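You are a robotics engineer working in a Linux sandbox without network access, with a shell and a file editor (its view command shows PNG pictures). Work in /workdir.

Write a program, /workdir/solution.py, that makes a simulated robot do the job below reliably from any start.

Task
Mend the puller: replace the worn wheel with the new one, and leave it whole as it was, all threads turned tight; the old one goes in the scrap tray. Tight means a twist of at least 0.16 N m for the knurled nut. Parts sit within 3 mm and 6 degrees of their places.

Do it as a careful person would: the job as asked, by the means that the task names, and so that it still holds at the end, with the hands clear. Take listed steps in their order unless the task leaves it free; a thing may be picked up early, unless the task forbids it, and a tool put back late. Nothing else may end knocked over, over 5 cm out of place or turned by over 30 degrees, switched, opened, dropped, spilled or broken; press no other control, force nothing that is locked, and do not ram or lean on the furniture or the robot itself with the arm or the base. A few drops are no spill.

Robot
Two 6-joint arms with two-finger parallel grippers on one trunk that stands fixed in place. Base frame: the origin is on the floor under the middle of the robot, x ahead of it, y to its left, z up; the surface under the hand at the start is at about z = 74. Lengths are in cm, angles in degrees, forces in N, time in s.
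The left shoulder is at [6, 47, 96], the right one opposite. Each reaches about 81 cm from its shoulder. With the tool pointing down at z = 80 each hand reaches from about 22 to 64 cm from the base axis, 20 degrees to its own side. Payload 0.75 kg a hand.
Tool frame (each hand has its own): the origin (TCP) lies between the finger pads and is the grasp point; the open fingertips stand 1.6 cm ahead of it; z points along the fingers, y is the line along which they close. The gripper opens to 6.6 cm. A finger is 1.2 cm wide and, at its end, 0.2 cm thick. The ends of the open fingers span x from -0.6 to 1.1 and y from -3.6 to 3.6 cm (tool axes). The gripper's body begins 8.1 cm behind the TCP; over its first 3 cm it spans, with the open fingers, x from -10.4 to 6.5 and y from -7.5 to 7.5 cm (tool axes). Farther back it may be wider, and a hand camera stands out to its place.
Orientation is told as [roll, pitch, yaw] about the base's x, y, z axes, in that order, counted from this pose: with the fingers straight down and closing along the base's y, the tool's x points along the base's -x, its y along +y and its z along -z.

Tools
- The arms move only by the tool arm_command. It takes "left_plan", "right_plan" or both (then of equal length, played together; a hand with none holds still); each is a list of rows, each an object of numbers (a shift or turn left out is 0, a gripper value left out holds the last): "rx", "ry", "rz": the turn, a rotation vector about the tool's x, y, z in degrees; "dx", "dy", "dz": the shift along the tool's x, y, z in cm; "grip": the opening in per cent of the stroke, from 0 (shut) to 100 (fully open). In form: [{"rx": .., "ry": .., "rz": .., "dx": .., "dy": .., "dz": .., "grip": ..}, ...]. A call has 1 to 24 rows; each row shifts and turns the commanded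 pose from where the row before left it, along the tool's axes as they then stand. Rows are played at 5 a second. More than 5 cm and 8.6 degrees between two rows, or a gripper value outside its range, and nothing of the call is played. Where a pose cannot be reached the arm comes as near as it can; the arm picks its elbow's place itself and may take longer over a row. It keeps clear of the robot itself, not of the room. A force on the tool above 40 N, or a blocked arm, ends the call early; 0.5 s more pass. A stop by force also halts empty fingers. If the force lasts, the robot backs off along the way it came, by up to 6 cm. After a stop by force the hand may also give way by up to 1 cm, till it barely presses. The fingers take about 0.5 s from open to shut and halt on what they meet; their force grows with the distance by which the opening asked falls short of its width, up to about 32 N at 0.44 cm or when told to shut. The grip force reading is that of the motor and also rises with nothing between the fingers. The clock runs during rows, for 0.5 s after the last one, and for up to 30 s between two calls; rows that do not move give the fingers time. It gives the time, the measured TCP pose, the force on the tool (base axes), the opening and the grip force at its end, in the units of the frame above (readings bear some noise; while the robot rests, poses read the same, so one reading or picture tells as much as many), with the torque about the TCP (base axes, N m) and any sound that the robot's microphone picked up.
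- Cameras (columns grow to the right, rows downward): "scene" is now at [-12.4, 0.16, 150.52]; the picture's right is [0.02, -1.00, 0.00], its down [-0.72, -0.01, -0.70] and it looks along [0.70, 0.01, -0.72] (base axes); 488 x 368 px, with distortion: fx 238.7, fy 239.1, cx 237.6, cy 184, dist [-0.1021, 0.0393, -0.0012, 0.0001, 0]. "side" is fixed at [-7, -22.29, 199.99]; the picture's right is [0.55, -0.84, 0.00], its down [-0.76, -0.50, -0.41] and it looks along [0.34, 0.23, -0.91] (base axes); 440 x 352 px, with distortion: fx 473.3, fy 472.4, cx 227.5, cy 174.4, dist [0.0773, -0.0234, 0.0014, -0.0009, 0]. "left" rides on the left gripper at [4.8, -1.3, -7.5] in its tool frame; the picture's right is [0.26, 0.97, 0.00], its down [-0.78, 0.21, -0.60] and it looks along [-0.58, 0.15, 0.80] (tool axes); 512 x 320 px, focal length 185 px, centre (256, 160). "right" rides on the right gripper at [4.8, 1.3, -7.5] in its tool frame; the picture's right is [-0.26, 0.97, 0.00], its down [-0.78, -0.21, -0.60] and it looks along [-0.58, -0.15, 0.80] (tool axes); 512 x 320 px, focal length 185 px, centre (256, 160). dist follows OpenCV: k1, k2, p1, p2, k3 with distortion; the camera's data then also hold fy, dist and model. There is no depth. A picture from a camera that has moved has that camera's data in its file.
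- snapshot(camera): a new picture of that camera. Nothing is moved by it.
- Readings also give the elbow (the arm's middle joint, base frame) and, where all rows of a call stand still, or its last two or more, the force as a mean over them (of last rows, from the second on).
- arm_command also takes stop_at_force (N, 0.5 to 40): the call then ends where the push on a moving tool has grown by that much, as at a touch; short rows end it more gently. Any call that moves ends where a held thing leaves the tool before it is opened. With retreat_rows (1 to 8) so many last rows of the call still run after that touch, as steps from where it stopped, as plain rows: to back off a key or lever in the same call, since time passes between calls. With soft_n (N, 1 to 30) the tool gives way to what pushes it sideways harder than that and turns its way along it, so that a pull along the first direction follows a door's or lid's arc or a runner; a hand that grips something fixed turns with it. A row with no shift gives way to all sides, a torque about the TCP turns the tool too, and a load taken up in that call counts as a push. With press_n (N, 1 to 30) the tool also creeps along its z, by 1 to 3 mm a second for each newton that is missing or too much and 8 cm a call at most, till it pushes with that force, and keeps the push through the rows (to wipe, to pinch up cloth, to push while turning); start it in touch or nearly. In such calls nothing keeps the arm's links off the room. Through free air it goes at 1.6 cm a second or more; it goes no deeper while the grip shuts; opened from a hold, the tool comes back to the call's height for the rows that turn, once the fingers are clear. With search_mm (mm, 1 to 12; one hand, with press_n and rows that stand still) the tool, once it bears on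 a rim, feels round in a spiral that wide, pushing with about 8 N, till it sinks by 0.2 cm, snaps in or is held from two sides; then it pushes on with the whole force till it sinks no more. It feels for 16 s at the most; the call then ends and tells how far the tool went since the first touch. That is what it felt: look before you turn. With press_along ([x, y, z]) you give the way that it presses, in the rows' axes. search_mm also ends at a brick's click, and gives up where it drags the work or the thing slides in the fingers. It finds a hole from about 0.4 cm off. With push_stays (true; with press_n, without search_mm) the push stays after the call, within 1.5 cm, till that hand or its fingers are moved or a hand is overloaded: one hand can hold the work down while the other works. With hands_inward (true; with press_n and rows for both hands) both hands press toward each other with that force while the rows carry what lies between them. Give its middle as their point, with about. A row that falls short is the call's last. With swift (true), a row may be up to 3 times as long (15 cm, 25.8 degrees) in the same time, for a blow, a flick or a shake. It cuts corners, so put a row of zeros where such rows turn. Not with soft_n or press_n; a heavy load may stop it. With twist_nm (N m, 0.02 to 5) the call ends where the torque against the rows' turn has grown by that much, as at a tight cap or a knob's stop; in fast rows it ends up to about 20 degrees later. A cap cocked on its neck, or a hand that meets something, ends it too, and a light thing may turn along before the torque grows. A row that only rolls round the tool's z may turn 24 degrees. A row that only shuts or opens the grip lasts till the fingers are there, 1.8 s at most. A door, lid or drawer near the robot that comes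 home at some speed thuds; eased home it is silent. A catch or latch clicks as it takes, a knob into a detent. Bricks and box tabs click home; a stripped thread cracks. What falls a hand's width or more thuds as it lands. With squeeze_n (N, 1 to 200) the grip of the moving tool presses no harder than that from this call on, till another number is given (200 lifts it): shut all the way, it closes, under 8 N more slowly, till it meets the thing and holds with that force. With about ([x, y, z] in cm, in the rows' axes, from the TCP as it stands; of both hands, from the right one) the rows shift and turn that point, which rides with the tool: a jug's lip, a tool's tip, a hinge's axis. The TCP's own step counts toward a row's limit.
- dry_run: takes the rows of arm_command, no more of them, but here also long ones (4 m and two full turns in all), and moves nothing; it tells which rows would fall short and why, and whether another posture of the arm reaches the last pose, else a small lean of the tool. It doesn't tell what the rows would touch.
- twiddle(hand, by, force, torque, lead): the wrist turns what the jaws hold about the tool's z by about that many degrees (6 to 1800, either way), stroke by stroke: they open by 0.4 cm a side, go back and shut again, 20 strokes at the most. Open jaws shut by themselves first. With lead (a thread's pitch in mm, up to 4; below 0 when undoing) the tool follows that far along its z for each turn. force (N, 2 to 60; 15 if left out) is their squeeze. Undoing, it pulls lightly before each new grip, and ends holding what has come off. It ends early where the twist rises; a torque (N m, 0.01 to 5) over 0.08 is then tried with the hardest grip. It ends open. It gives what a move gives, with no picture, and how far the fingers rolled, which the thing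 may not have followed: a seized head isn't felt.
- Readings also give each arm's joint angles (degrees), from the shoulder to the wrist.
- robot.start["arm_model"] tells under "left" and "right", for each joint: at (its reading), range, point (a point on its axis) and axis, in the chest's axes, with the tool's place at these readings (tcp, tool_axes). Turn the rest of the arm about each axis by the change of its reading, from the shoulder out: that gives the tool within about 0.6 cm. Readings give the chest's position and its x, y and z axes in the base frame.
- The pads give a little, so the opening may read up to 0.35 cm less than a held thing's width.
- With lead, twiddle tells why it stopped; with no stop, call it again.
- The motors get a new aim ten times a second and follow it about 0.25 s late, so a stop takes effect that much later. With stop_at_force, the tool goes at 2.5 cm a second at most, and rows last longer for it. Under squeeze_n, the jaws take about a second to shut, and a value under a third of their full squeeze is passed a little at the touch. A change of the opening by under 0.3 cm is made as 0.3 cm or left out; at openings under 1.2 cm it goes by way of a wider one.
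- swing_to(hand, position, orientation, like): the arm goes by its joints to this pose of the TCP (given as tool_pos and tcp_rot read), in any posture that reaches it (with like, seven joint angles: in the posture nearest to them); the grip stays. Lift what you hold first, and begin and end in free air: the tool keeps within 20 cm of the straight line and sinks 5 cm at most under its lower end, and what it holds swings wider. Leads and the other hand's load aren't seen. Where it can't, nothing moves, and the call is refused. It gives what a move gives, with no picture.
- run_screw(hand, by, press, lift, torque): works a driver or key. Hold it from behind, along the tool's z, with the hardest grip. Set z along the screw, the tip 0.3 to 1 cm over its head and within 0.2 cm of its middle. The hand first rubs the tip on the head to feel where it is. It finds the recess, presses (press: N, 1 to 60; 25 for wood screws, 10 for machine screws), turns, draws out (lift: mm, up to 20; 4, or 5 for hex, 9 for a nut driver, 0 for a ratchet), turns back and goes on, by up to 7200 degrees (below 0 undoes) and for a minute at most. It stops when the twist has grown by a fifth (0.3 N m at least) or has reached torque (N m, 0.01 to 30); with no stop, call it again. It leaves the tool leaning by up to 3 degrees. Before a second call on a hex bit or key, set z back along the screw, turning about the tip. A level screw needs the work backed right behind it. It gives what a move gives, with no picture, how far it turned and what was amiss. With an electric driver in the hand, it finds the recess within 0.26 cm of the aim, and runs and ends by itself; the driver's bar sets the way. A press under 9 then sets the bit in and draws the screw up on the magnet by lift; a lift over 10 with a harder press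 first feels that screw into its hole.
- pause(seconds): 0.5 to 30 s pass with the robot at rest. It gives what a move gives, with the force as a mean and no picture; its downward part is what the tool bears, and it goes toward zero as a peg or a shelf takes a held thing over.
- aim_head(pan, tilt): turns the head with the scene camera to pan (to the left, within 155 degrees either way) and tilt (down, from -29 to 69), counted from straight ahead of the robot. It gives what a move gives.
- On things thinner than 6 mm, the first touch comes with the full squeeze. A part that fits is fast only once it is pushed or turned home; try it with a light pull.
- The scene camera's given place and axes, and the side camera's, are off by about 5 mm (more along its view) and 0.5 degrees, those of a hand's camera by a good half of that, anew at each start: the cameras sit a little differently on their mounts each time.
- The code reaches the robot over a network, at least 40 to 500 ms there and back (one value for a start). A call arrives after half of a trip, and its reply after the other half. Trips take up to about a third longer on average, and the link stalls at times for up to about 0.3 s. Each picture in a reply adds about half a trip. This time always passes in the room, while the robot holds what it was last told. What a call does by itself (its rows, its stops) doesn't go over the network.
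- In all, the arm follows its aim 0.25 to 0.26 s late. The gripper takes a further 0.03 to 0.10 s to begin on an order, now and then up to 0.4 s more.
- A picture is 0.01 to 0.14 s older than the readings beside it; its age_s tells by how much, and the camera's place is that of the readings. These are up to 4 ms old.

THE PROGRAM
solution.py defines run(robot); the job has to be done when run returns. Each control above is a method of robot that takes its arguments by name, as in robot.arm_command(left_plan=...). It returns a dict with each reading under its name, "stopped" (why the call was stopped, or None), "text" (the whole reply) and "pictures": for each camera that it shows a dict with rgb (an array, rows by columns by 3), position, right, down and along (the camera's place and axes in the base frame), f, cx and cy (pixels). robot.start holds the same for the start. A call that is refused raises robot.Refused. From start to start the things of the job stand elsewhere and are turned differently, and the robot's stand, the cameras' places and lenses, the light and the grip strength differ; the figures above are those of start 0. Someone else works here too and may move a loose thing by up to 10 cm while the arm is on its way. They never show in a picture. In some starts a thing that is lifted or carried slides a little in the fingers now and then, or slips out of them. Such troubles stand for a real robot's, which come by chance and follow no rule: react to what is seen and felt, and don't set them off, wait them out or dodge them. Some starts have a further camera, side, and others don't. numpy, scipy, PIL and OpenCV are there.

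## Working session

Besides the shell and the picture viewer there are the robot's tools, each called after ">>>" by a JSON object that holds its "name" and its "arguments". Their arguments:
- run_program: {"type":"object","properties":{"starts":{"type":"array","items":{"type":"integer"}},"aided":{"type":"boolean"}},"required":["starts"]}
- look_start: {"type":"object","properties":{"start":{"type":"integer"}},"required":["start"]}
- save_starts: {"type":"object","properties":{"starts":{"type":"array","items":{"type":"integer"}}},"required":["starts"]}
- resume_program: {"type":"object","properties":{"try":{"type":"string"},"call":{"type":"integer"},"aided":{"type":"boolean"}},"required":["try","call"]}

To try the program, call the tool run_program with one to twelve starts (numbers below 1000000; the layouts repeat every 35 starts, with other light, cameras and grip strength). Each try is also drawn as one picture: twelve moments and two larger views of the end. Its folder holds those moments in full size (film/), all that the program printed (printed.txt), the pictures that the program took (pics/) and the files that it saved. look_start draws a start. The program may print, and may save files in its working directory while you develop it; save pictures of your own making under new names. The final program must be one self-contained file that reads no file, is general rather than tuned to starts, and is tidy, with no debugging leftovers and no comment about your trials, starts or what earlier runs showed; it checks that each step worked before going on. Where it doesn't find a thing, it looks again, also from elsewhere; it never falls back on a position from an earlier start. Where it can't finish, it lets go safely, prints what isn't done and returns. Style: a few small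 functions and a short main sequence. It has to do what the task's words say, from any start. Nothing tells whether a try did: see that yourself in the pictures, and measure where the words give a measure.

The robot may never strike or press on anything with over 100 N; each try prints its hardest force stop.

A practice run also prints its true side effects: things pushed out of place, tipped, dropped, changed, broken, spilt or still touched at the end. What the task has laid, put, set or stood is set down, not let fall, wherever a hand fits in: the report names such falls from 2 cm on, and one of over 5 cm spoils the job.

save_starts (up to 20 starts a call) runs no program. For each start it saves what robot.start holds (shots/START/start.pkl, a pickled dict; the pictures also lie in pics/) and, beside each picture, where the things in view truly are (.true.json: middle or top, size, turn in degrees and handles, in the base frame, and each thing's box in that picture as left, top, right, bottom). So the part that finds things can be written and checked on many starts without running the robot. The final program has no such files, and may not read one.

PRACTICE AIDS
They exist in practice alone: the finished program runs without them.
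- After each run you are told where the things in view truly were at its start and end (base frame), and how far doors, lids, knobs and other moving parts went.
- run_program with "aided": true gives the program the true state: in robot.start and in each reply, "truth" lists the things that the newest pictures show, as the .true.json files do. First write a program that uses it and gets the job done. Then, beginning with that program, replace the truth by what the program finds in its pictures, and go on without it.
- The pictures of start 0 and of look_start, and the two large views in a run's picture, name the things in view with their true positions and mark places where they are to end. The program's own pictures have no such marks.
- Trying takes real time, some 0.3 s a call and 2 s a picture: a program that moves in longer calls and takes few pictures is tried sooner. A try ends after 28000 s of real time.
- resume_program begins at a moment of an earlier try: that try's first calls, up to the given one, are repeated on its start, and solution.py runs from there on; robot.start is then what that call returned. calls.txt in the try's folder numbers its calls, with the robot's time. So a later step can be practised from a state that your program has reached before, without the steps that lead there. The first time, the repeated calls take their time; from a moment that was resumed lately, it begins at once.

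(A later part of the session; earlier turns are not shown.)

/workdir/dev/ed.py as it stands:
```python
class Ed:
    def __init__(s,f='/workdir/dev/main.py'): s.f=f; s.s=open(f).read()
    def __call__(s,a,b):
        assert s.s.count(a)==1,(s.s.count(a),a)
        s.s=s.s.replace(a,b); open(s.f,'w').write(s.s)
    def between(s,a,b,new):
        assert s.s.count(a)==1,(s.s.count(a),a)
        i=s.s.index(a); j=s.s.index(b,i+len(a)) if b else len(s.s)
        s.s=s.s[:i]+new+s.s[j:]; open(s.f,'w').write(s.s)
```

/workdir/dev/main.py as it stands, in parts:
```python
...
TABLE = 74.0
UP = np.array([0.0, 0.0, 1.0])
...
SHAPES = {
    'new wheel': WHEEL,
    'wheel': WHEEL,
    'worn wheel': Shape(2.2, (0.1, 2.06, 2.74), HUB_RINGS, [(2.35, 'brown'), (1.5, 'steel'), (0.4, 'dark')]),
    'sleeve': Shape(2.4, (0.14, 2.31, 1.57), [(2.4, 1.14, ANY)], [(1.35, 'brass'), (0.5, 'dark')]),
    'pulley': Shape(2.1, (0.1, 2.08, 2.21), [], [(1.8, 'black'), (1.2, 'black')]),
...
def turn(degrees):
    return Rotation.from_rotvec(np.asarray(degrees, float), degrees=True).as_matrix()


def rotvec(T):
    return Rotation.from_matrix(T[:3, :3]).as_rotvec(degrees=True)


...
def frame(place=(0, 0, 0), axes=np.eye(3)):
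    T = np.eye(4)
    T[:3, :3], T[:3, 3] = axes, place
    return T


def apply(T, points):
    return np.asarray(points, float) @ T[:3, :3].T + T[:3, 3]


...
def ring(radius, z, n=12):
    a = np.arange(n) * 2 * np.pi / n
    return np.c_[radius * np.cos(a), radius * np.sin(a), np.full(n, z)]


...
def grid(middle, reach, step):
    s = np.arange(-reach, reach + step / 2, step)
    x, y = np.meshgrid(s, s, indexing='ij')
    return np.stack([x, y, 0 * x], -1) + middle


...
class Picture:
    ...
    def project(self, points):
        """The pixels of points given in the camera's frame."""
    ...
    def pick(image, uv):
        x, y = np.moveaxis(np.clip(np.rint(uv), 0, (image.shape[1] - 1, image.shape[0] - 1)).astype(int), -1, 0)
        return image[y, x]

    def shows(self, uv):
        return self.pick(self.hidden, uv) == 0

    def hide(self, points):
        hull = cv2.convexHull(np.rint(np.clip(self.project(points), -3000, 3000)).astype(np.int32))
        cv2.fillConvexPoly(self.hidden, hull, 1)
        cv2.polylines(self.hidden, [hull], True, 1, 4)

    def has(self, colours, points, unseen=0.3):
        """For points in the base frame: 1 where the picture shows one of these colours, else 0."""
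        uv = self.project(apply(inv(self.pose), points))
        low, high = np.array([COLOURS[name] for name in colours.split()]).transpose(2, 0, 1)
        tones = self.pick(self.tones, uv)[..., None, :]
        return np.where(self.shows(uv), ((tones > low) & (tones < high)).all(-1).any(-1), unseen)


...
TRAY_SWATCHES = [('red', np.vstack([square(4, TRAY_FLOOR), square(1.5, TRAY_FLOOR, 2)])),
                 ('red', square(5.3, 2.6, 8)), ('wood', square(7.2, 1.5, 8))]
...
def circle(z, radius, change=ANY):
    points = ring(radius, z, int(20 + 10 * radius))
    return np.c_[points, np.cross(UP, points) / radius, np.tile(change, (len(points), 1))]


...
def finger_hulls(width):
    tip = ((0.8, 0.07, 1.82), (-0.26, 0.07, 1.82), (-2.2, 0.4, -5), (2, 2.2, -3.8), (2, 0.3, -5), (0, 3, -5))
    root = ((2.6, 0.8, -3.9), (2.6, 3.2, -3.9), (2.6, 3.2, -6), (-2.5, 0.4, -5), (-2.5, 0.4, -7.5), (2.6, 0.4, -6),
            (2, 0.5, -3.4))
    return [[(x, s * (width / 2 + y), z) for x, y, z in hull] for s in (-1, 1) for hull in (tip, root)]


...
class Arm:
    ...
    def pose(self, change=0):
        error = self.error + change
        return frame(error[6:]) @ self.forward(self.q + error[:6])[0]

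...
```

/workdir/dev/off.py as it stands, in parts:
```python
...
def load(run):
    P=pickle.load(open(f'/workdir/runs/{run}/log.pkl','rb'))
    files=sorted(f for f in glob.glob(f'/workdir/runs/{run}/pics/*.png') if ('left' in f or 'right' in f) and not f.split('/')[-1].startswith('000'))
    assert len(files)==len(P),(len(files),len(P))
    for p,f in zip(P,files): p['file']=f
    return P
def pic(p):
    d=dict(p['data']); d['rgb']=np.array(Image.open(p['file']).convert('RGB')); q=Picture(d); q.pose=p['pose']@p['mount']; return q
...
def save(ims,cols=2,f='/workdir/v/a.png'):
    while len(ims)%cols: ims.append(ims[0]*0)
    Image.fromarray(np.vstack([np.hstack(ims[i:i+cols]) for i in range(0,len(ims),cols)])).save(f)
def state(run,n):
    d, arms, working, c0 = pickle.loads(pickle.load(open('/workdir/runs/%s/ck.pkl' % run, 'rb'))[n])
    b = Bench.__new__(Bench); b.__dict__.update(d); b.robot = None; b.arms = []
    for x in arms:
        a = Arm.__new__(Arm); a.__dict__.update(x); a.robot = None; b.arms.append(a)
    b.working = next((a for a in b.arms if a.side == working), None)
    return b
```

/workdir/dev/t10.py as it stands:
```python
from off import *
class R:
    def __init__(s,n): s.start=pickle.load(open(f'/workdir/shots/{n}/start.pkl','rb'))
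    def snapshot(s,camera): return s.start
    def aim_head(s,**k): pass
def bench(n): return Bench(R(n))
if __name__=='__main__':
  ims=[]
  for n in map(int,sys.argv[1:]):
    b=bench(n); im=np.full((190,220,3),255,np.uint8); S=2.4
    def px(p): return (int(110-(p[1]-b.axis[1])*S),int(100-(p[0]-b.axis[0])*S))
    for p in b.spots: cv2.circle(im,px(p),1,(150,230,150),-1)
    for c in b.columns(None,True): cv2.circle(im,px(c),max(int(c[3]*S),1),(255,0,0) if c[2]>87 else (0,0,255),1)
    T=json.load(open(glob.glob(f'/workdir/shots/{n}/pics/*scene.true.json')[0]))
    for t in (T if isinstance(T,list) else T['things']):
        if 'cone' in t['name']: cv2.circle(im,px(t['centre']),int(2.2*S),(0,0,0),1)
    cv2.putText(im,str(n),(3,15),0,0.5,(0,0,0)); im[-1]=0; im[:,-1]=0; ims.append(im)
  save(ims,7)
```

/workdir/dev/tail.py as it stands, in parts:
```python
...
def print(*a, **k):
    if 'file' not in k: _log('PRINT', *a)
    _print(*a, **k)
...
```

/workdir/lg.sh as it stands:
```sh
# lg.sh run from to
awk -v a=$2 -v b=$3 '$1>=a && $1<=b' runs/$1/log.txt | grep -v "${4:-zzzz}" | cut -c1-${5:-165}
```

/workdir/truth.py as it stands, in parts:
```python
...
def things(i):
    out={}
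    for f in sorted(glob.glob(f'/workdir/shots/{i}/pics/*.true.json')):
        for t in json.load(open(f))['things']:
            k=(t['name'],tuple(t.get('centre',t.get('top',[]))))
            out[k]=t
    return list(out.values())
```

```bash
cd /workdir; ls shots/24/pics; python3 - <<'E'
import pickle,sys
sys.path.insert(0,'/workdir'); import truth
st=pickle.load(open('shots/24/start.pkl','rb'))
print({k:v for k,v in st.items() if k not in('pictures','arm_model','text')})
for t in truth.things(24): print(t['name'],t.get('centre'),t.get('yaw'))
E
```

```text
000_left.json
000_left.png
000_left.true.json
000_right.json
000_right.png
000_right.true.json
000_scene.json
000_scene.png
000_scene.true.json
000_side.json
000_side.png
000_side.true.json
{'stopped': None, 'clock': 0.0, 'left_tool_pos': [32.28, 14.4, 103.44], 'left_tcp_rot': [0.7, 0.5, -0.2], 'left_ft_force': [-0.9, -1.0, -1.5], 'left_torque': [0.01, -0.01, -0.01], 'left_width': 6.6, 'left_finger_force': 0.0, 'left_joint angles': [51.2, 12.3, 0.0, 78.9, 0.0, 89.7, 50.9], 'left_elbow': [13.61, 37.52, 123.99], 'right_tool_pos': [32.74, -13.09, 103.39], 'right_tcp_rot': [-0.8, 0.6, 0.2], 'right_ft_force': [0.5, -0.3, -0.5], 'right_torque': [0.06, -0.01, -0.03], 'right_width': 6.6, 'right_finger_force': 0.1, 'right_joint angles': [51.7, 15.0, 0.0, 75.1, 0.0, 90.9, 51.5], 'right_elbow': [14.4, -36.42, 123.4], 'chest position': [-0.0, 0.01, 96.02], 'chest axes': [[1.0, 0.0, 0.0], [0.0, 1.0, 0.0], [0.0, 0.0, 1.0]], 'head pan, tilt': [19.3, 64.7]}
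wheel [37.0, 15.5, 75.1] 128.0
wheel [38.5, 0.5, 83.1] -90.0
toothed pulley [38.5, 0.5, 85.2] -90.0
knurled nut [38.5, 0.5, 87.3] -90.0
worn wheel [38.5, 0.5, 78.5] -90.0
scrap tray None -90.0
binding thread cone [28.5, -29.2, 82.4] -40.0
binding thread cone [41.0, -29.2, 82.4] 10.0
scrap tray [39.5, -14.7, 75.5] -90.0
binding thread cone [53.5, -29.2, 82.4] -90.0
square post [50.0, -39.7, 86.6] -90.0
puller leaflet [63.5, 0.9, 87.3] -97.0
square post [56.0, -39.7, 86.6] -90.0
post holder [53.0, -39.7, 75.6] 0.0
```

>>> {"name": "look_start", "arguments": {"start": 24}}

```text
clock: 0.0
left_tool_pos: [32.28, 14.4, 103.44]
left_tcp_rot: [0.7, 0.5, -0.2]
left_ft_force: [-0.9, -1.0, -1.5]
left_torque: [0.01, -0.01, -0.01]
left_width: 6.6
left_finger_force: 0.0
left_joint angles: [51.2, 12.3, 0.0, 78.9, 0.0, 89.7, 50.9]
left_elbow: [13.61, 37.52, 123.99]
right_tool_pos: [32.74, -13.09, 103.39]
right_tcp_rot: [-0.8, 0.6, 0.2]
right_ft_force: [0.5, -0.3, -0.5]
right_torque: [0.06, -0.01, -0.03]
right_width: 6.6
right_finger_force: 0.1
right_joint angles: [51.7, 15.0, 0.0, 75.1, 0.0, 90.9, 51.5]
right_elbow: [14.4, -36.42, 123.4]
chest position: [-0.0, 0.01, 96.02]
chest axes: [[1.0, 0.0, 0.0], [0.0, 1.0, 0.0], [0.0, 0.0, 1.0]]
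head pan, tilt: [19.3, 64.7]
pictures: runs/024_start24/pics/000_scene.png, runs/024_start24/pics/000_right.png, runs/024_start24/pics/000_left.png, runs/024_start24/pics/000_side.png
```

```bash
cd /workdir/dev; cat > /tmp/t.py <<'E'
import sys; sys.path.insert(0,'/workdir/dev')
from off import *
st=pickle.load(open('/workdir/shots/24/start.pkl','rb')); p=Picture(st['pictures']['scene'])
rgb=p.rgb; t=np.log(rgb+12); tones=np.dstack([t[...,0]-t[...,1],t[...,2]-t[...,1],t[...,1]])
print('wood est',(tones-p.tones)[0,0])
for q in [(30,10,74),(28,-10,74),(46,12,74),(40,4.5,74.8),(34,0.5,74.8),(39.5,-14.7,74.4)]:
    uv=p.project(apply(inv(p.pose),np.array(q))); print(q,uv,p.pick(rgb,uv),p.pick(tones,uv))
Image.fromarray(cv2.resize(rgb.astype(np.uint8),None,fx=2,fy=2)).save('/workdir/v/a.png')
for i in range(35):
    st=pickle.load(open(f'/workdir/shots/{i}/start.pkl','rb'))
    o=[]
    for c in ('scene','left','right'):
        p=Picture(st['pictures'][c]); t=np.log(p.rgb[0,0]+12); o.append(np.array([t[0]-t[1],t[2]-t[1],t[1]])-p.tones[0,0])
    print(i,*o,st['head pan, tilt'])
E
python3 /tmp/t.py
```

```text
wood est [ 0.12 -0.29  4.99]
(30, 10, 74) [255.52 161.03] [205. 160. 110.] [ 0.23 -0.34  5.15]
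(28, -10, 74) [303.88 180.31] [205. 158. 108.] [ 0.24 -0.35  5.14]
(46, 12, 74) [262.   129.48] [190. 145.  99.] [ 0.25 -0.35  5.06]
(40, 4.5, 74.8) [275.67 144.05] [82. 85. 91.] [-0.03  0.06  4.57]
(34, 0.5, 74.8) [281.59 158.64] [128. 113.  45.] [ 0.11 -0.79  4.83]
(39.5, -14.7, 74.4) [321.19 159.03] [217.  60.  50.] [ 1.16 -0.15  4.28]
0 [ 0.19 -0.36  5.07] [ 0.15 -0.31  5.23] [ 0.2  -0.33  5.16] [1.1, 45.9]
1 [ 0.19 -0.27  5.11] [ 0.15 -0.22  5.14] [ 0.18 -0.24  5.12] [7.8, 42.6]
2 [ 0.19 -0.34  5.04] [ 0.13 -0.29  4.95] [ 0.17 -0.34  4.9 ] [-10.6, 49.9]
3 [ 0.21 -0.33  5.19] [ 0.14 -0.28  5.06] [ 0.19 -0.3   4.99] [-18.3, 52.9]
4 [ 0.19 -0.35  5.06] [ 0.18 -0.29  5.23] [ 0.18 -0.29  5.09] [-24.8, 59.0]
5 [ 0.22 -0.32  5.  ] [ 0.2  -0.32  5.14] [ 0.19 -0.29  4.96] [13.4, 60.7]
6 [ 0.23 -0.38  5.  ] [ 0.15 -0.28  5.14] [ 0.15 -0.3   5.14] [8.3, 45.5]
7 [ 0.2 -0.3  5.2] [ 0.18 -0.27  5.33] [ 0.21 -0.3   5.33] [20.0, 49.0]
8 [ 0.2  -0.32  5.06] [ 0.17 -0.26  5.18] [ 0.23 -0.32  5.04] [-11.4, 51.9]
9 [ 0.22 -0.31  5.15] [ 0.16 -0.25  5.15] [ 0.17 -0.26  5.05] [-5.1, 59.5]
10 [ 0.23 -0.37  4.92] [ 0.2  -0.32  5.04] [ 0.07 -0.28  4.99] [27.0, 53.2]
11 [ 0.19 -0.28  4.96] [ 0.17 -0.27  5.16] [ 0.19 -0.29  5.12] [13.3, 43.2]
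12 [ 0.18 -0.28  5.11] [ 0.14 -0.22  5.3 ] [ 0.15 -0.24  5.11] [8.2, 48.6]
13 [ 0.21 -0.26  5.03] [ 0.17 -0.22  5.08] [ 0.22 -0.29  4.95] [-10.9, 56.8]
14 [ 0.22 -0.28  5.08] [ 0.14 -0.22  5.23] [ 0.2  -0.25  5.26] [-6.4, 54.7]
15 [ 0.09 -0.27  4.98] [ 0.15 -0.26  5.3 ] [ 0.16 -0.28  5.08] [-0.1, 53.3]
16 [ 0.17 -0.29  5.16] [ 0.14 -0.26  5.36] [ 0.16 -0.26  5.16] [-16.6, 67.8]
17 [ 0.14 -0.28  5.01] [ 0.14 -0.25  5.16] [ 0.22 -0.3   4.98] [14.3, 50.4]
18 [ 0.17 -0.22  5.13] [ 0.12 -0.18  5.38] [ 0.18 -0.21  5.  ] [12.4, 63.5]
19 [ 0.2  -0.32  4.99] [ 0.13 -0.23  5.03] [ 0.17 -0.26  4.99] [-6.4, 45.8]
20 [ 0.18 -0.26  4.97] [ 0.15 -0.24  5.14] [ 0.19 -0.26  5.01] [11.3, 46.1]
21 [ 0.16 -0.3   5.2 ] [ 0.13 -0.26  5.31] [ 0.13 -0.27  5.29] [11.7, 56.0]
22 [ 0.21 -0.34  5.14] [ 0.15 -0.29  5.19] [ 0.18 -0.3   5.02] [11.3, 64.1]
23 [ 0.15 -0.27  5.18] [ 0.14 -0.2   5.25] [ 0.16 -0.26  4.94] [-3.0, 51.4]
24 [ 0.12 -0.29  4.99] [ 0.22 -0.33  5.02] [ 0.24 -0.33  4.88] [19.3, 64.7]
25 [ 0.17 -0.3   5.23] [ 0.17 -0.26  5.06] [ 0.19 -0.29  5.23] [27.3, 61.1]
26 [ 0.15 -0.29  4.93] [ 0.18 -0.28  5.38] [ 0.19 -0.28  5.16] [-2.5, 44.4]
27 [ 0.19 -0.32  5.16] [ 0.15 -0.24  5.35] [ 0.17 -0.28  5.18] [-0.8, 54.7]
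28 [ 0.15 -0.27  5.11] [ 0.19 -0.27  5.26] [ 0.2  -0.32  5.15] [-7.7, 64.2]
29 [ 0.19 -0.32  5.09] [ 0.14 -0.26  5.16] [ 0.17 -0.29  5.02] [-22.6, 48.5]
30 [ 0.21 -0.3   5.25] [ 0.1  -0.22  5.39] [ 0.16 -0.29  5.15] [7.3, 47.0]
31 [ 0.18 -0.27  5.08] [ 0.13 -0.22  5.19] [ 0.15 -0.24  5.08] [3.8, 62.8]
32 [ 0.22 -0.32  4.95] [ 0.17 -0.29  5.15] [ 0.16 -0.28  5.06] [0.1, 59.2]
33 [ 0.21 -0.29  4.96] [ 0.17 -0.28  5.06] [ 0.24 -0.29  4.99] [9.2, 51.1]
34 [ 0.21 -0.32  4.95] [ 0.18 -0.28  5.11] [ 0.16 -0.3   4.91] [-8.2, 45.4]
```

View /workdir/v/a.png

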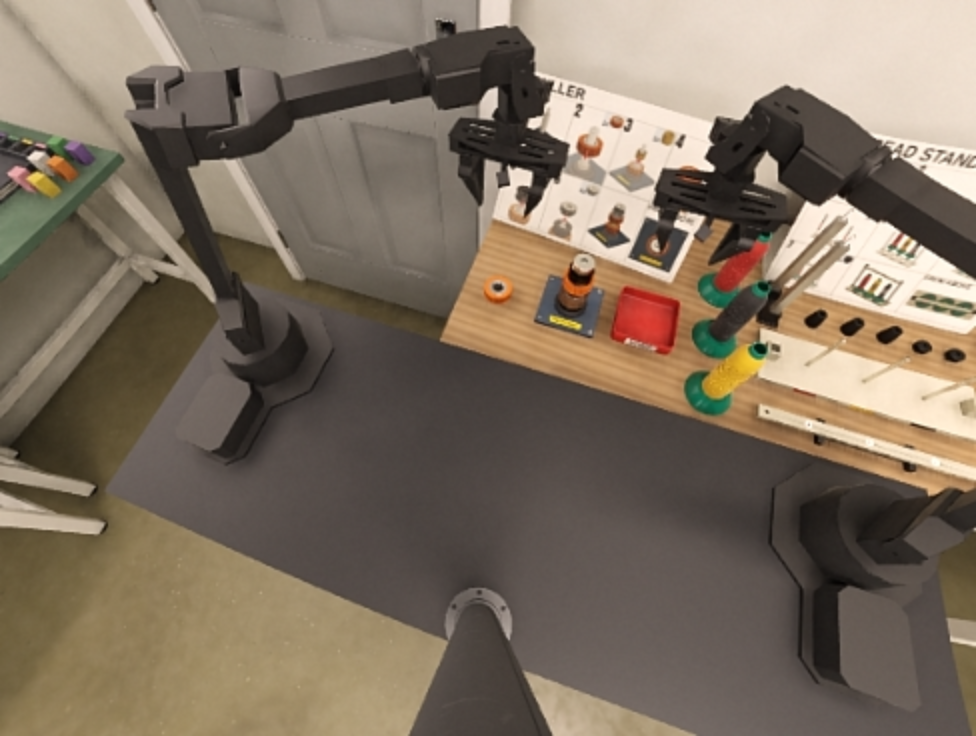

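```bash
cd /workdir; cat > /tmp/e.py <<'E'
import sys; sys.path.insert(0,'/workdir/dev')
from ed import Ed
e=Ed()
e('''        for _ in range(4):
            near = tones[::2, ::2][(abs(tones[::2, ::2] - wood) < (0.08, 0.07, 0.4)).all(-1)]
''','''        uv = self.project(apply(inv(self.pose), grid((42, 0, TABLE), 32, 0.5)[28:100]))
        samples = self.pick(tones, uv[self.shows(uv)])
        for _ in range(4):
            near = samples[(abs(samples - wood) < (0.08, 0.07, 0.4)).all(-1)]
''')
e('for y in range(-40, 41, 2)])','for y in range(-60, 61, 2)])')
E
python3 /tmp/e.py; python3 /tmp/t.py | tail -35 | awk '{printf "%s | ", $0; if (NR%2==0) print ""}' | cut -c1-200; python3 dev/t5.py 2>&1 | cut -c1-60 | awk '{printf "%s | ", $0; if (NR%3==0) print ""}'; cd dev;  python3 t10.py $(seq 0 34)
```

```text
0 [ 0.19 -0.36  5.07] [ 0.17 -0.31  5.27] [ 0.2  -0.33  5.17] [1.1, 45.9] | 1 [ 0.2  -0.28  5.09] [ 0.17 -0.22  5.18] [ 0.18 -0.25  5.1 ] [7.8, 42.6] | 
2 [ 0.2  -0.35  5.02] [ 0.15 -0.3   5.03] [ 0.18 -0.34  4.88] [-10.6, 49.9] | 3 [ 0.23 -0.34  5.16] [ 0.15 -0.3   5.03] [ 0.2  -0.31  4.96] [-18.3, 52.9] | 
4 [ 0.19 -0.36  5.06] [ 0.18 -0.29  5.23] [ 0.18 -0.3   5.09] [-24.8, 59.0] | 5 [ 0.24 -0.33  4.97] [ 0.21 -0.32  5.12] [ 0.2  -0.29  4.94] [13.4, 60.7] | 
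6 [ 0.23 -0.38  5.04] [ 0.15 -0.28  5.16] [ 0.14 -0.3   5.14] [8.3, 45.5] | 7 [ 0.21 -0.31  5.16] [ 0.18 -0.28  5.31] [ 0.22 -0.31  5.3 ] [20.0, 49.0] | 
8 [ 0.2  -0.33  5.05] [ 0.17 -0.27  5.18] [ 0.23 -0.32  5.04] [-11.4, 51.9] | 9 [ 0.22 -0.32  5.16] [ 0.16 -0.26  5.16] [ 0.17 -0.26  5.05] [-5.1, 59.5] | 
10 [ 0.24 -0.37  4.93] [ 0.19 -0.3   5.09] [ 0.13 -0.27  5.28] [27.0, 53.2] | 11 [ 0.19 -0.28  4.98] [ 0.17 -0.27  5.16] [ 0.19 -0.29  5.12] [13.3, 43.2] | 
12 [ 0.18 -0.29  5.1 ] [ 0.14 -0.22  5.3 ] [ 0.15 -0.25  5.1 ] [8.2, 48.6] | 13 [ 0.22 -0.27  5.  ] [ 0.17 -0.23  5.06] [ 0.23 -0.3   4.95] [-10.9, 56.8] | 
14 [ 0.23 -0.29  5.08] [ 0.14 -0.21  5.26] [ 0.2  -0.26  5.26] [-6.4, 54.7] | 15 [ 0.1  -0.28  4.97] [ 0.15 -0.27  5.29] [ 0.17 -0.28  5.06] [-0.1, 53.3] | 
16 [ 0.17 -0.29  5.18] [ 0.14 -0.26  5.36] [ 0.16 -0.26  5.16] [-16.6, 67.8] | 17 [ 0.14 -0.29  5.01] [ 0.14 -0.25  5.16] [ 0.22 -0.31  4.99] [14.3, 50.4] | 
18 [ 0.18 -0.23  5.12] [ 0.2  -0.32  5.08] [ 0.2  -0.32  5.08] [12.4, 63.5] | 19 [ 0.21 -0.32  4.97] [ 0.13 -0.24  5.02] [ 0.18 -0.27  4.96] [-6.4, 45.8] | 
20 [ 0.2  -0.28  4.93] [ 0.15 -0.25  5.12] [ 0.19 -0.27  4.96] [11.3, 46.1] | 21 [ 0.16 -0.3   5.21] [ 0.14 -0.26  5.36] [ 0.14 -0.27  5.28] [11.7, 56.0] | 
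22 [ 0.22 -0.34  5.15] [ 0.15 -0.29  5.19] [ 0.18 -0.31  5.03] [11.3, 64.1] | 23 [ 0.16 -0.28  5.15] [ 0.15 -0.21  5.25] [ 0.17 -0.27  4.94] [-3.0, 51.4] | 
24 [ 0.26 -0.36  5.03] [ 0.22 -0.34  5.02] [ 0.24 -0.34  4.87] [19.3, 64.7] | 25 [ 0.17 -0.3   5.25] [ 0.17 -0.26  5.06] [ 0.18 -0.29  5.24] [27.3, 61.1] | 
26 [ 0.15 -0.29  4.93] [ 0.19 -0.28  5.38] [ 0.19 -0.29  5.16] [-2.5, 44.4] | 27 [ 0.19 -0.32  5.19] [ 0.15 -0.24  5.37] [ 0.17 -0.28  5.19] [-0.8, 54.7] | 
28 [ 0.16 -0.28  5.09] [ 0.2  -0.28  5.25] [ 0.2  -0.32  5.14] [-7.7, 64.2] | 29 [ 0.19 -0.32  5.09] [ 0.14 -0.26  5.18] [ 0.17 -0.29  5.04] [-22.6, 48.5] | 
30 [ 0.21 -0.31  5.26] [ 0.1  -0.22  5.43] [ 0.16 -0.29  5.15] [7.3, 47.0] | 31 [ 0.19 -0.28  5.06] [ 0.14 -0.23  5.19] [ 0.15 -0.24  5.09] [3.8, 62.8] | 
32 [ 0.23 -0.34  4.93] [ 0.18 -0.3   5.14] [ 0.16 -0.29  5.04] [0.1, 59.2] | 33 [ 0.22 -0.3   4.96] [ 0.2  -0.28  5.2 ] [ 0.25 -0.29  4.98] [9.2, 51.1] | 
34 [ 0.22 -0.33  4.92] [ 0.19 -0.28  5.11] [ 0.17 -0.3   4.89] [-8.2, 45.4] | 
0 1.3 0.96 0.88 [0.91] -0.8 [0.2 0.2] [-0.1  0. ] worn 157 3 | 1 1.1 0.93 0.9 [0.91] -0.2 [ 0.1 -0.1] [-0. -0.] worn 199 35 | 2 1.1 0.96 0.89 [0.9] -0.2 [-0.1 -0.1] [-0.   0.2] worn 118  | 
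3 1.1 0.89 0.88 [0.86] -1.2 [0.2 0.2] [-0.1 -0. ] worn 109 4 | 4 1.1 0.97 0.88 [0.9] -0.1 [-0.3 -0.1] [0.  0.2] worn 176 39 | 5 1.1 0.93 0.84 [0.91] -0.2 [-0.1  0.2] [-0.5 -0.2] worn 210 | 
6 1.1 0.92 0.87 [0.93] 0.2 [-0.  -0.2] [ 0.1 -0. ] worn 188  | 7 1.1 0.97 0.89 [0.91] -0.9 [0.2 0.1] [ 0. -0.] worn 145 385 | 8 1.1 0.94 0.92 [0.96] -0.2 [-0.  -0.1] [-0.1  0. ] worn 170 | 
9 1.1 0.97 0.91 [0.9] 0.4 [-0.2 -0.2] [-0.2  0.1] worn 184 3 | 10 1.2 0.94 0.87 [0.98] -0.4 [-0. -0.] [-0.1  0.1] worn 139  | 11 1.1 0.96 0.88 [0.9] -0.0 [-0.4 -0.1] [ 0.2 -0.1] worn 164 | 
12 1.2 0.96 0.91 [0.98] 0.4 [-0.1 -0.3] [0.3 0. ] worn 176 3 | 13 1.2 0.93 0.93 [0.93] 0.2 [-0.   0.2] [ 0.1 -0.1] worn 148 | 14 1.2 0.97 0.92 [0.98] -0.1 [-0.1 -0.1] [-0.  -0.2] worn 20 | 
15 1.2 0.93 0.89 [0.88] 0.0 [-0. -0.] [ 0.3 -0. ] worn 155 3 | 16 1.1 0.9 0.86 [0.93] 0.5 [ 0.2 -0.1] [0.2 0. ] worn 174 41 | 17 1.2 0.97 0.91 [0.93] -0.7 [-0.1  0.2] [-0.  -0.1] worn 16 | 
18 1.1 0.96 0.9 [0.83] -0.4 [-0.2  0.2] [-0.2 -0.1] worn 91  | 19 1.1 0.96 0.92 [0.98] -0.6 [-0.   0.2] [ 0.2 -0.5] worn 15 | 20 1.2 0.94 0.89 [0.9] 0.3 [ 0.2 -0.3] [ 0.1 -0. ] worn 160  | 
21 1.2 0.94 0.88 [0.94] -0.2 [-0.2 -0. ] [-0.1 -0.3] worn 17 | 22 1.2 0.92 0.89 [0.84] -0.4 [-0.1 -0.1] [-0.1  0. ] worn 99 | 23 1.2 0.97 0.91 [0.84] -0.0 [-0.1 -0.1] [ 0.1 -0. ] worn 13 | 
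24 1.2 0.96 0.92 [0.96] 0.4 [-0.3 -0.2] [0.2 0.2] worn 112 3 | 25 1.1 0.92 0.91 [0.91] -0.0 [-0.3 -0.2] [0.1 0.1] worn 155  | 26 1.1 0.9 0.87 [0.75] -0.1 [0.4 0.5] [ 0.1 -0.2] worn 196 3 | 
27 1.1 0.9 0.79 [0.86] -0.6 [-0.2  0.3] [-0.2  0.3] worn 217 | 28 1.2 0.96 0.9 [0.91] 0.2 [-0.2 -0.3] [-0.1  0.1] worn 91 4 | 29 1.2 0.97 0.9 [0.96] -0.1 [-0.1 -0. ] [0.  0.1] worn 87 41 | 
30 1.2 0.97 0.91 [0.91] -0.4 [-0.1  0.2] [-0.1 -0.1] worn 14 | 31 1.2 0.96 0.91 [0.93] -0.7 [ 0.4 -0. ] [-0.1 -0.2] worn 12 | 32 1.2 0.88 0.88 [0.68] -0.6 [-0.1 -0.1] [-0.1 -0.2] worn 20 | 
33 1.2 0.96 0.9 [0.88] -0.1 [ 0.  -0.1] [ 0.1 -0.1] worn 171 | 34 1.2 0.97 0.91 [0.9] -0.2 [-0.  -0.1] [-0.1  0.1] worn 133 | 
```

View /workdir/v/a.png

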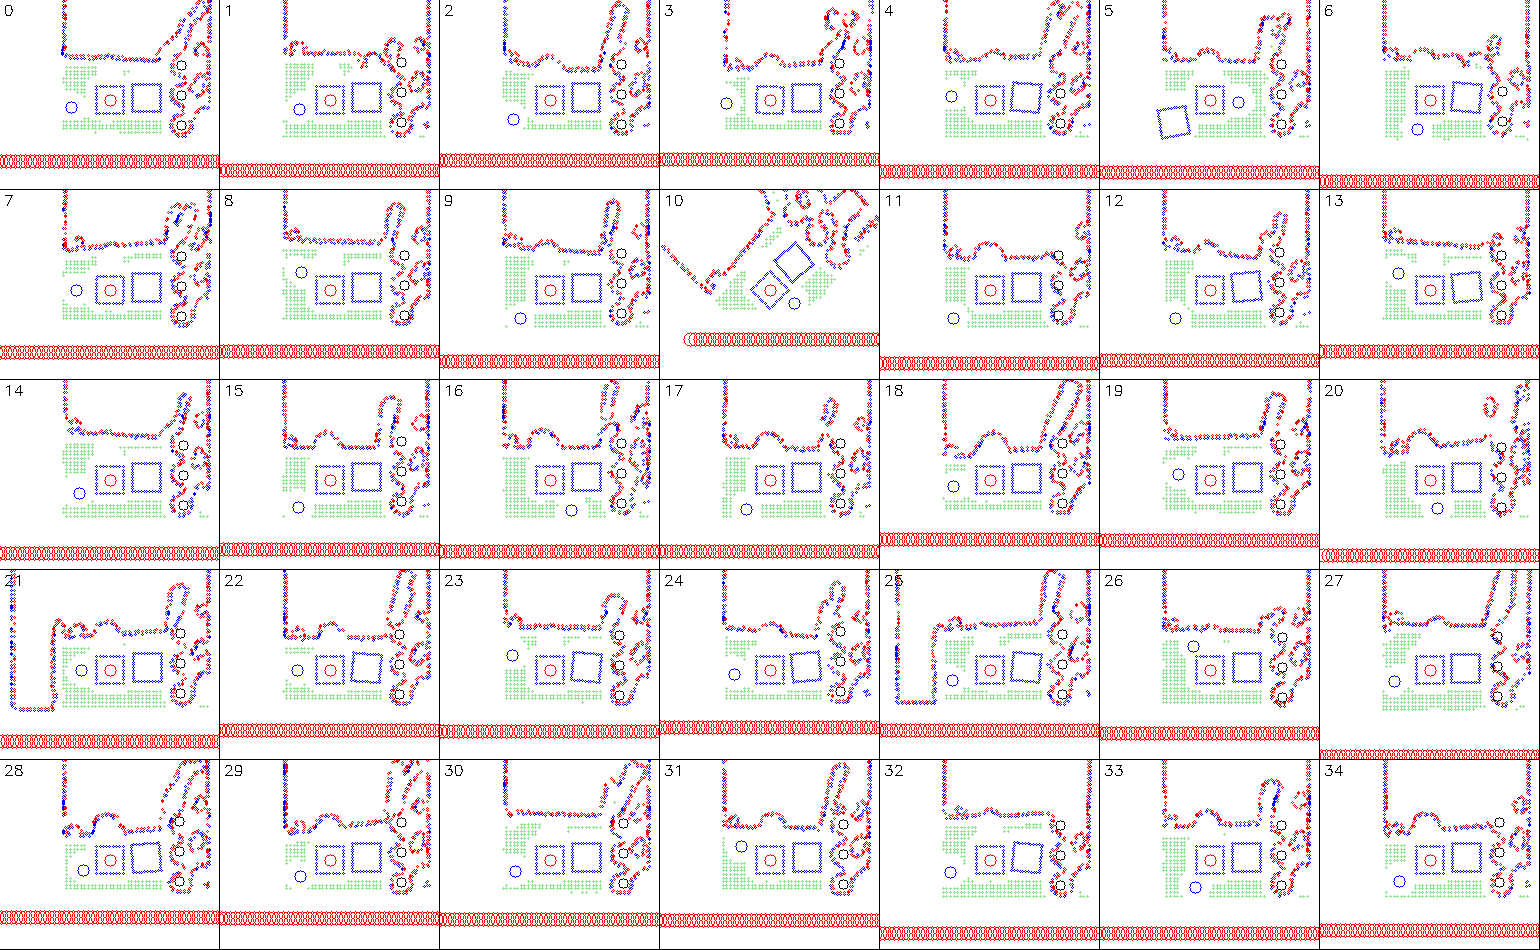

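```bash
cd /workdir; sh lg.sh 022_start10 18 100 "grip 100\|roll 3[01]\|roll 15" | cut -c1-130 | grep -v "move \[.*w 6" | tail -42; echo; sh lg.sh 022_start3 272 372 "fit9\|fit_part" | cut -c1-140 | head -75
```

```text
 20   29    grip 0 3.65 32.9
 21   32    roll -305 [0.13, -0.21, -0.05] [-0.9, -0.2, 2.2] j6 154.5
 22   34    push -4 rose 0.01 at [ 0.03  0.03 14.63] F [ 1.9 -2.  -1.8]
 27   43    grip 0 3.69 33.1
 28   47    roll -304 [0.04, -0.03, -0.04] [2.2, -2.4, 5.5] j6 154.6
 29   49    push -4 rose 0.02 at [ 0.02  0.07 14.9 ] F [ 7.2 -5.9 -4.6]
 34   58    grip 0 3.61 33.1
 35   61    roll -305 [0.07, -0.13, -0.06] [3.0, -3.4, 2.7] j6 154.4
 36   63    push -4 rose 0.02 at [ 0.04 -0.01 15.05] F [ 6.5 -5.1 -2.9]
 41   71    grip 0 3.65 32.3
 42   75    roll -305 [-0.09, -0.18, -0.05] [-2.8, 2.1, 5.5] j6 154.8
 43   77    push -4 rose 0.03 at [ 0.04  0.05 15.15] F [ 2.2 -0.5 -3.8]
 48   86    grip 0 3.65 32.7
 49   89    roll -304 [0.18, 0.08, -0.1] [1.2, 0.2, 7.6] j6 154.8
 50   92    push -4 rose 0.02 at [ 0.05 -0.04 15.42] F [ 4.7 -1.8 -5.6]
 55  100    grip 0 3.69 32.7
 56  104    roll -304 [0.02, -0.06, -0.04] [1.4, -0.2, 6.9] j6 154.8
 57  106    push -4 rose 0.03 at [ 0.05  0.01 15.45] F [ 5.5 -2.2 -2.4]
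 62  114    grip 0 3.65 33.4
 63  117    roll -304 [-0.03, -0.32, -0.06] [-1.6, 1.9, 1.2] j6 155.2
 64  120    push -4 rose 0.02 at [ 0.02  0.09 15.61] F [ 1.2 -0.3 -6.1]
 69  128    grip 0 3.65 33.0
 70  131    roll -304 [0.08, 0.18, -0.02] [3.0, -1.6, 7.8] j6 154.8
 71  133    push -4 rose 0.24 at [-0.01  0.09 16.01] F [ 7.9 -4.7 -8.7]
 76  142    grip 0 3.61 32.7
 77  145    roll -304 [0.02, 0.04, -0.07] [0.5, -0.3, -0.1] j6 155.5
 78  148    push -4 rose 0.21 at [-0.02  0.04 15.87] F [ 6.1 -3.9 -8.1]
 83  157    grip 0 3.69 32.8
 84  160    roll -304 [-0.01, -0.17, -0.05] [-0.7, 0.1, 2.3] j6 154.7
 85  162    push -4 rose 0.20 at [ 0.    0.02 16.09] F [ 5.8 -4.2 -6.4]
 90  171    grip 0 3.65 33.4
 91  174    roll -304 [0.14, 0.1, -0.08] [1.7, -0.3, 4.0] j6 154.9
 92  176    push -4 rose 0.23 at [-0.01  0.1  16.08] F [ 4.7 -2.7 -7.6]
 97  185    grip 0 3.65 33.7
 98  189    roll -304 [-0.18, -0.18, -0.04] [4.1, -1.5, 1.8] j6 154.5
 99  191    push -4 rose 0.28 at [-0.09  0.27 15.96] F [ 9.4 -5.7 -9.1]
100  192 Traceback (most recent call last):
100  192 PRINT <run_path>.Stuck: the nut does not come off

272  531    TRUE knurled nut [-1.4 -2.3 18.1] tilt 1 yaw 54.0
272  531    held est [-1.42 -2.08 18.08] load [-0.    0.    2.38]
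273  534    r move [-0.06 -0.05 18.93] miss [ 0.16 -0.05 -0.16] 0.2 F [ -6.3 -10.2  -3.9] w 3.67
274  534    TRUE knurled nut [-0.1 -0.3 16.7] tilt 0 yaw 54.0
274  534    held est [ 0.16 -0.06 16.39] load [-0.05 -0.02  2.38]
275  536    r move [-0.06 -0.06 17.73] miss [-0.1   0.02 -0.92] 0.8 F [ 9.1 14.  -1.1] w 3.67
276  537    r move [-0.06 -0.06 16.83] miss [-0.13 -0.06  0.03] 0.3 F [ 6.3 11.3 -2.7] w 3.67
277  541    push 6 rose -1.43 at [ 0.13  0.03 15.43] F [4.3 8.4 6.3]
278  544    roll 158 [-0.18, 0.06, 0.04] [1.3, 3.1, 6.7] j6 154.8
279  546    push -4 rose 0.01 at [ 0.12  0.04 15.29] F [ 6.   8.5 -2.9]
279  546 == tighten right  0
280  548    grip 100 6.58 0.1
281  552    roll -310 [-0.1, 0.15, -0.03] [5.7, 7.9, 1.0] j6 -154.7
282  553    r move [ 0.    0.   16.64] miss [ 0.11 -0.03  0.28] 0.2 F [-6.2 -9.7 -1.5] w 6.58
283  555    r move [ 0.    0.   15.64] miss [-0.11 -0.14 -0.91] 0.7 F [ 8.8 13.6  0.2] w 6.58
284  557    grip 0 3.67 33.0
285  564    roll 313 [-0.14, 0.04, 0.02] [8.8, 12.7, 0.1] j6 154.5
286  566    grip 100 6.58 0.0
287  570    roll -310 [0.12, -0.07, 0.0] [-1.3, -2.7, -1.9] j6 -154.9
288  571    r move [ 0.    0.   16.49] miss [-0.    0.23  0.48] 0.7 F [-5.1 -9.5 -1.3] w 6.58
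289  573    r move [ 0.    0.   15.49] miss [-0.15 -0.06 -0.49] 0.5 F [-2.  -2.7 -2.6] w 6.58
290  574    grip 0 3.67 32.6
291  581    roll 313 [0.16, -0.22, 0.05] [-1.5, -2.8, -2.2] j6 154.9
292  582    grip 100 6.61 0.1
293  586    roll -310 [0.11, 0.0, 0.0] [-1.8, -1.6, -1.6] j6 -154.7
294  588    r move [ 0.    0.   16.34] miss [0.13 0.07 0.27] 0.3 F [ -7.6 -10.1  -1.9] w 6.61
295  590    r move [ 0.    0.   15.34] miss [-0.17 -0.09 -0.56] 0.7 F [ 6.9 10.3  0.5] w 6.61
296  592    grip 0 3.64 32.4
297  597    roll 313 [0.22, -0.21, 0.1] [-3.3, -6.3, -4.8] j6 154.5
298  599    grip 100 6.61 0.0
299  603    roll -310 [-0.18, 0.06, -0.05] [5.1, 8.1, 0.2] j6 -154.9
300  604    r move [ 0.    0.   16.19] miss [-0.01  0.07  0.19] 0.2 F [-6.8 -9.1 -1.4] w 6.61
301  606    r move [ 0.    0.   15.19] miss [-0.03  0.11 -0.07] 0.4 F [-2.  -3.5  0.9] w 6.61
302  607    grip 0 3.64 33.0
303  613    roll 313 [-0.09, -0.16, 0.06] [0.8, 2.4, 5.3] j6 154.6
304  614    grip 100 6.61 0.1
305  618    roll -310 [0.1, -0.11, -0.01] [-5.4, -8.0, -1.7] j6 -154.8
306  620    r move [ 0.    0.   16.04] miss [-0.15  0.05 -0.23] 0.3 F [ 1.   1.6 -3.9] w 6.61
307  622    r move [ 0.    0.   15.04] miss [0.03 0.15 0.75] 0.6 F [1.9 3.2 0.4] w 6.61
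308  623    grip 0 3.64 33.5
309  627    !! ['stopped in row 12 (right hand): the held thing left the tool; the commanded pose is now the measured one']
309  627    roll 313 [-0.11, 0.13, 0.0] [0.8, 0.2, 1.0] j6 -8.7
309  627 PRINT Setback: the nut slipped out of the fingers.
309  627 == recover  nut
310  628    grip 100 6.61 0.0
311  630    r move [-0.01  0.21 18.97] miss [ 0.04  0.09 -0.12] 0.3 F [ -7.  -10.2  -2.1] w 6.61
312  632    r move [-3.52 -5.05 22.54] miss [-0.23 -0.16 -0.39] 0.5 F [5.  7.3 1.1] w 6.61
313  632    TRUE knurled nut [ 0.   0.  12.6] tilt 0 yaw -58.0
313  632    height_on_shaft nut -> 12.73
314  635    r move [ 0.    0.   18.72] miss [0.1  0.03 1.26] 1.1 F [-2.4 -4.8  0.1] w 6.61
316  638    r move [ 0.    0.   18.22] miss [ 0.07 -0.07 -1.05] 1.1 F [-6.6 -9.6 -1.2] w 6.61
318  641    r move [ 0.    0.   16.72] miss [-0.01  0.06 -0.61] 0.5 F [ 8.4 13.1  1. ] w 6.61
319  642    r move [ 0.    0.   15.72] miss [-0.04 -0.03  0.07] 0.2 F [ 9.  14.6  0.6] w 6.61
319  642 == tighten right  0
320  644    grip 100 6.61 0.1
321  646    roll -152 [-0.19, 0.04, -0.01] [7.7, 12.6, 0.2] j6 -154.5
322  648    r move [ 0.    0.   16.64] miss [-0.03 -0.02  0.27] 0.3 F [-4.6 -7.5 -1.8] w 6.61
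323  649    r move [ 0.    0.   15.64] miss [-0.02  0.15  0.18] 0.4 F [1.2 2.1 2.2] w 6.61
324  651    grip 0 0.0 25.6
324  651 PRINT Setback: the fingers did not close on the nut.
324  651 == recover  nut
325  653    grip 100 6.58 0.0
326  654    r move [-0.08  0.11 18.52] miss [0.03 0.05 0.52] 0.4 F [-0.6 -1.9  0.7] w 6.58
328  662    r move [-3.52 -5.05 22.54] miss [ 0.13 -0.07 -0.51] 0.3 F [ 4.6  7.2 -0.2] w 6.58
329  662    height_on_shaft nut -> 12.71
330  665    r move [ 0.    0.   18.72] miss [ 0.16 -0.14  1.53] 1.0 F [-2.7 -5.   0.3] w 6.58
332  668    r move [ 0.    0.   18.22] miss [-0.13  0.04 -0.97] 1.0 F [1.5 0.8 1.8] w 6.58
334  671    r move [ 0.    0.   16.72] miss [-0.21  0.02 -0.83] 0.9 F [ 7.9 13.5  0.4] w 6.58
335  672    r move [ 0.    0.   15.72] miss [-0.08  0.09  0.05] 0.3 F [ 9.  14.2 -0.1] w 6.58
335  672 == tighten right  0
336  674    grip 100 6.58 0.1
337  676    roll -152 [0.14, -0.14, 0.01] [2.5, 3.4, -1.6] j6 -154.5
338  678    r move [ 0.    0.   16.64] miss [0.05 0.03 0.39] 0.5 F [ -6.4 -10.   -2. ] w 6.58
339  680    r move [ 0.    0.   15.64] miss [ 0.   -0.04 -0.13] 0.1 F [-1.8 -3.2  0.6] w 6.58
340  681    grip 0 0.0 26.1
```

```bash
cd /workdir/dev; cat > t11.py <<'E'
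from off import *
def match2(picture, swatches, places, yaws=(0,)):
    places, best = places.reshape(-1, 1, 3), (None, -1)
    for yaw in yaws:
        axes = turn(yaw * UP)
        shares=[]
        for colour, points in swatches:
            h=picture.has(colour, places + points @ axes.T, 0.3)
            shares.append(((h==1).mean(1)+0.04)/((h!=0.3).mean(1)+0.1))
        score = np.exp(np.log(np.maximum(shares, 0.02)).mean(0))
        if score.max() > best[1]:
            near = norm(places[:, 0] - places[score.argmax(), 0], axis=1) < 1.5
            best = frame(places[near & (score > 0.93 * score.max()), 0].mean(0), axes), score.max()
    return best
ims=[]
for run in sorted(glob.glob('/workdir/runs/02[12]_*')):
    run=run.split('/')[-1]
    try: P=load(run); ck=pickle.load(open(f'/workdir/runs/{run}/ck.pkl','rb'))
    except Exception as e: continue
    for p in P:
        if p['held']!='worn wheel': continue
        q=pic(p); b=state(run,p['n']-1); off=pickle.loads(ck[p['n']-1])[3]-b.axis
        tr=[t for t in p['truth'] if t['name']=='scrap tray' and 'centre' in t]
        if not tr: continue
        tr=np.array(tr[0]['centre'])-off
        z0,z1,r=SHAPES['worn wheel'].body
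        for h in finger_hulls(p['width'])+[apply(p['load'], np.vstack([ring(r + 0.1, z, 24) for z in (z0, z1)]))]: q.hide(apply(inv(p['mount']),h))
        o=[]
        for m in (match,match2):
            rough,_=m(q,TRAY_SWATCHES,grid(b.tray[:3,3],12,1),range(0,90,15)); pose,s=m(q,TRAY_SWATCHES,grid(rough[:3,3],2,.25),range(0,90,5))
            o.append('%s %.2f here %.2f'%((pose[:3,3]-tr)[:2],s,m(q,TRAY_SWATCHES,grid(b.tray[:3,3],.5,.5),[rotvec(b.tray)[2]])[1]))
        print(run,p['n'],'z %.0f'%p['pose'][2,3],*o,sep=' | ')
        im=q.rgb.astype(np.uint8).copy(); im[q.hidden>0]//=2
        for c,pts in TRAY_SWATCHES:
            for u in q.project(apply(inv(q.pose)@b.tray,pts)): cv2.circle(im,tuple(int(x) for x in np.clip(u,-999,999)),1,(0,255,0),-1)
        ims.append(im)
save(ims[:9],3)
E
python3 t11.py
```

```text
021_start1 | 144 | z 82 | [0.73 0.13] 0.62 here 0.59 | [0.66 0.01] 0.81 here 0.76
021_start2 | 144 | z 82 | [ 0.54 -0.81] 0.65 here 0.61 | [ 0.5  -0.54] 0.85 here 0.79
022_start26 | 151 | z 82 | [ 0.36 -0.93] 0.64 here 0.64 | [ 0.35 -0.67] 0.84 here 0.84
022_start3 | 167 | z 82 | [-0.49  0.53] 0.58 here 0.56 | [-0.79 -0.41] 0.79 here 0.75
022_start32 | 157 | z 82 | [ 0.22 -1.3 ] 0.63 here 0.61 | [ 0.22 -0.94] 0.84 here 0.83
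022_start4 | 143 | z 82 | [ 0.48 -0.7 ] 0.63 here 0.62 | [ 0.64 -0.36] 0.84 here 0.84
022_start5 | 136 | z 81 | [-0.05 -1.97] 0.59 here 0.58 | [-0.58 -0.28] 0.80 here 0.80
022_start5 | 140 | z 97 | [-0.96 -3.72] 0.38 here 0.34 | [3.1  2.12] 0.62 here 0.55
022_start5 | 143 | z 82 | [-0.2  -2.16] 0.57 here 0.56 | [-0.75  0.47] 0.79 here 0.79
022_start5 | 147 | z 97 | [3.01 2.22] 0.38 here 0.36 | [1.18 0.85] 0.62 here 0.60
022_start5 | 150 | z 82 | [ 0.71 -0.19] 0.60 here 0.52 | [ 0.82 -0.23] 0.79 here 0.67
022_start6 | 136 | z 82 | [ 1.17 -0.52] 0.61 here 0.53 | [ 1.04 -0.54] 0.86 here 0.73
022_start7 | 144 | z 82 | [ 0.01 -0.34] 0.60 here 0.56 | [ 0.07 -0.14] 0.82 here 0.74
```

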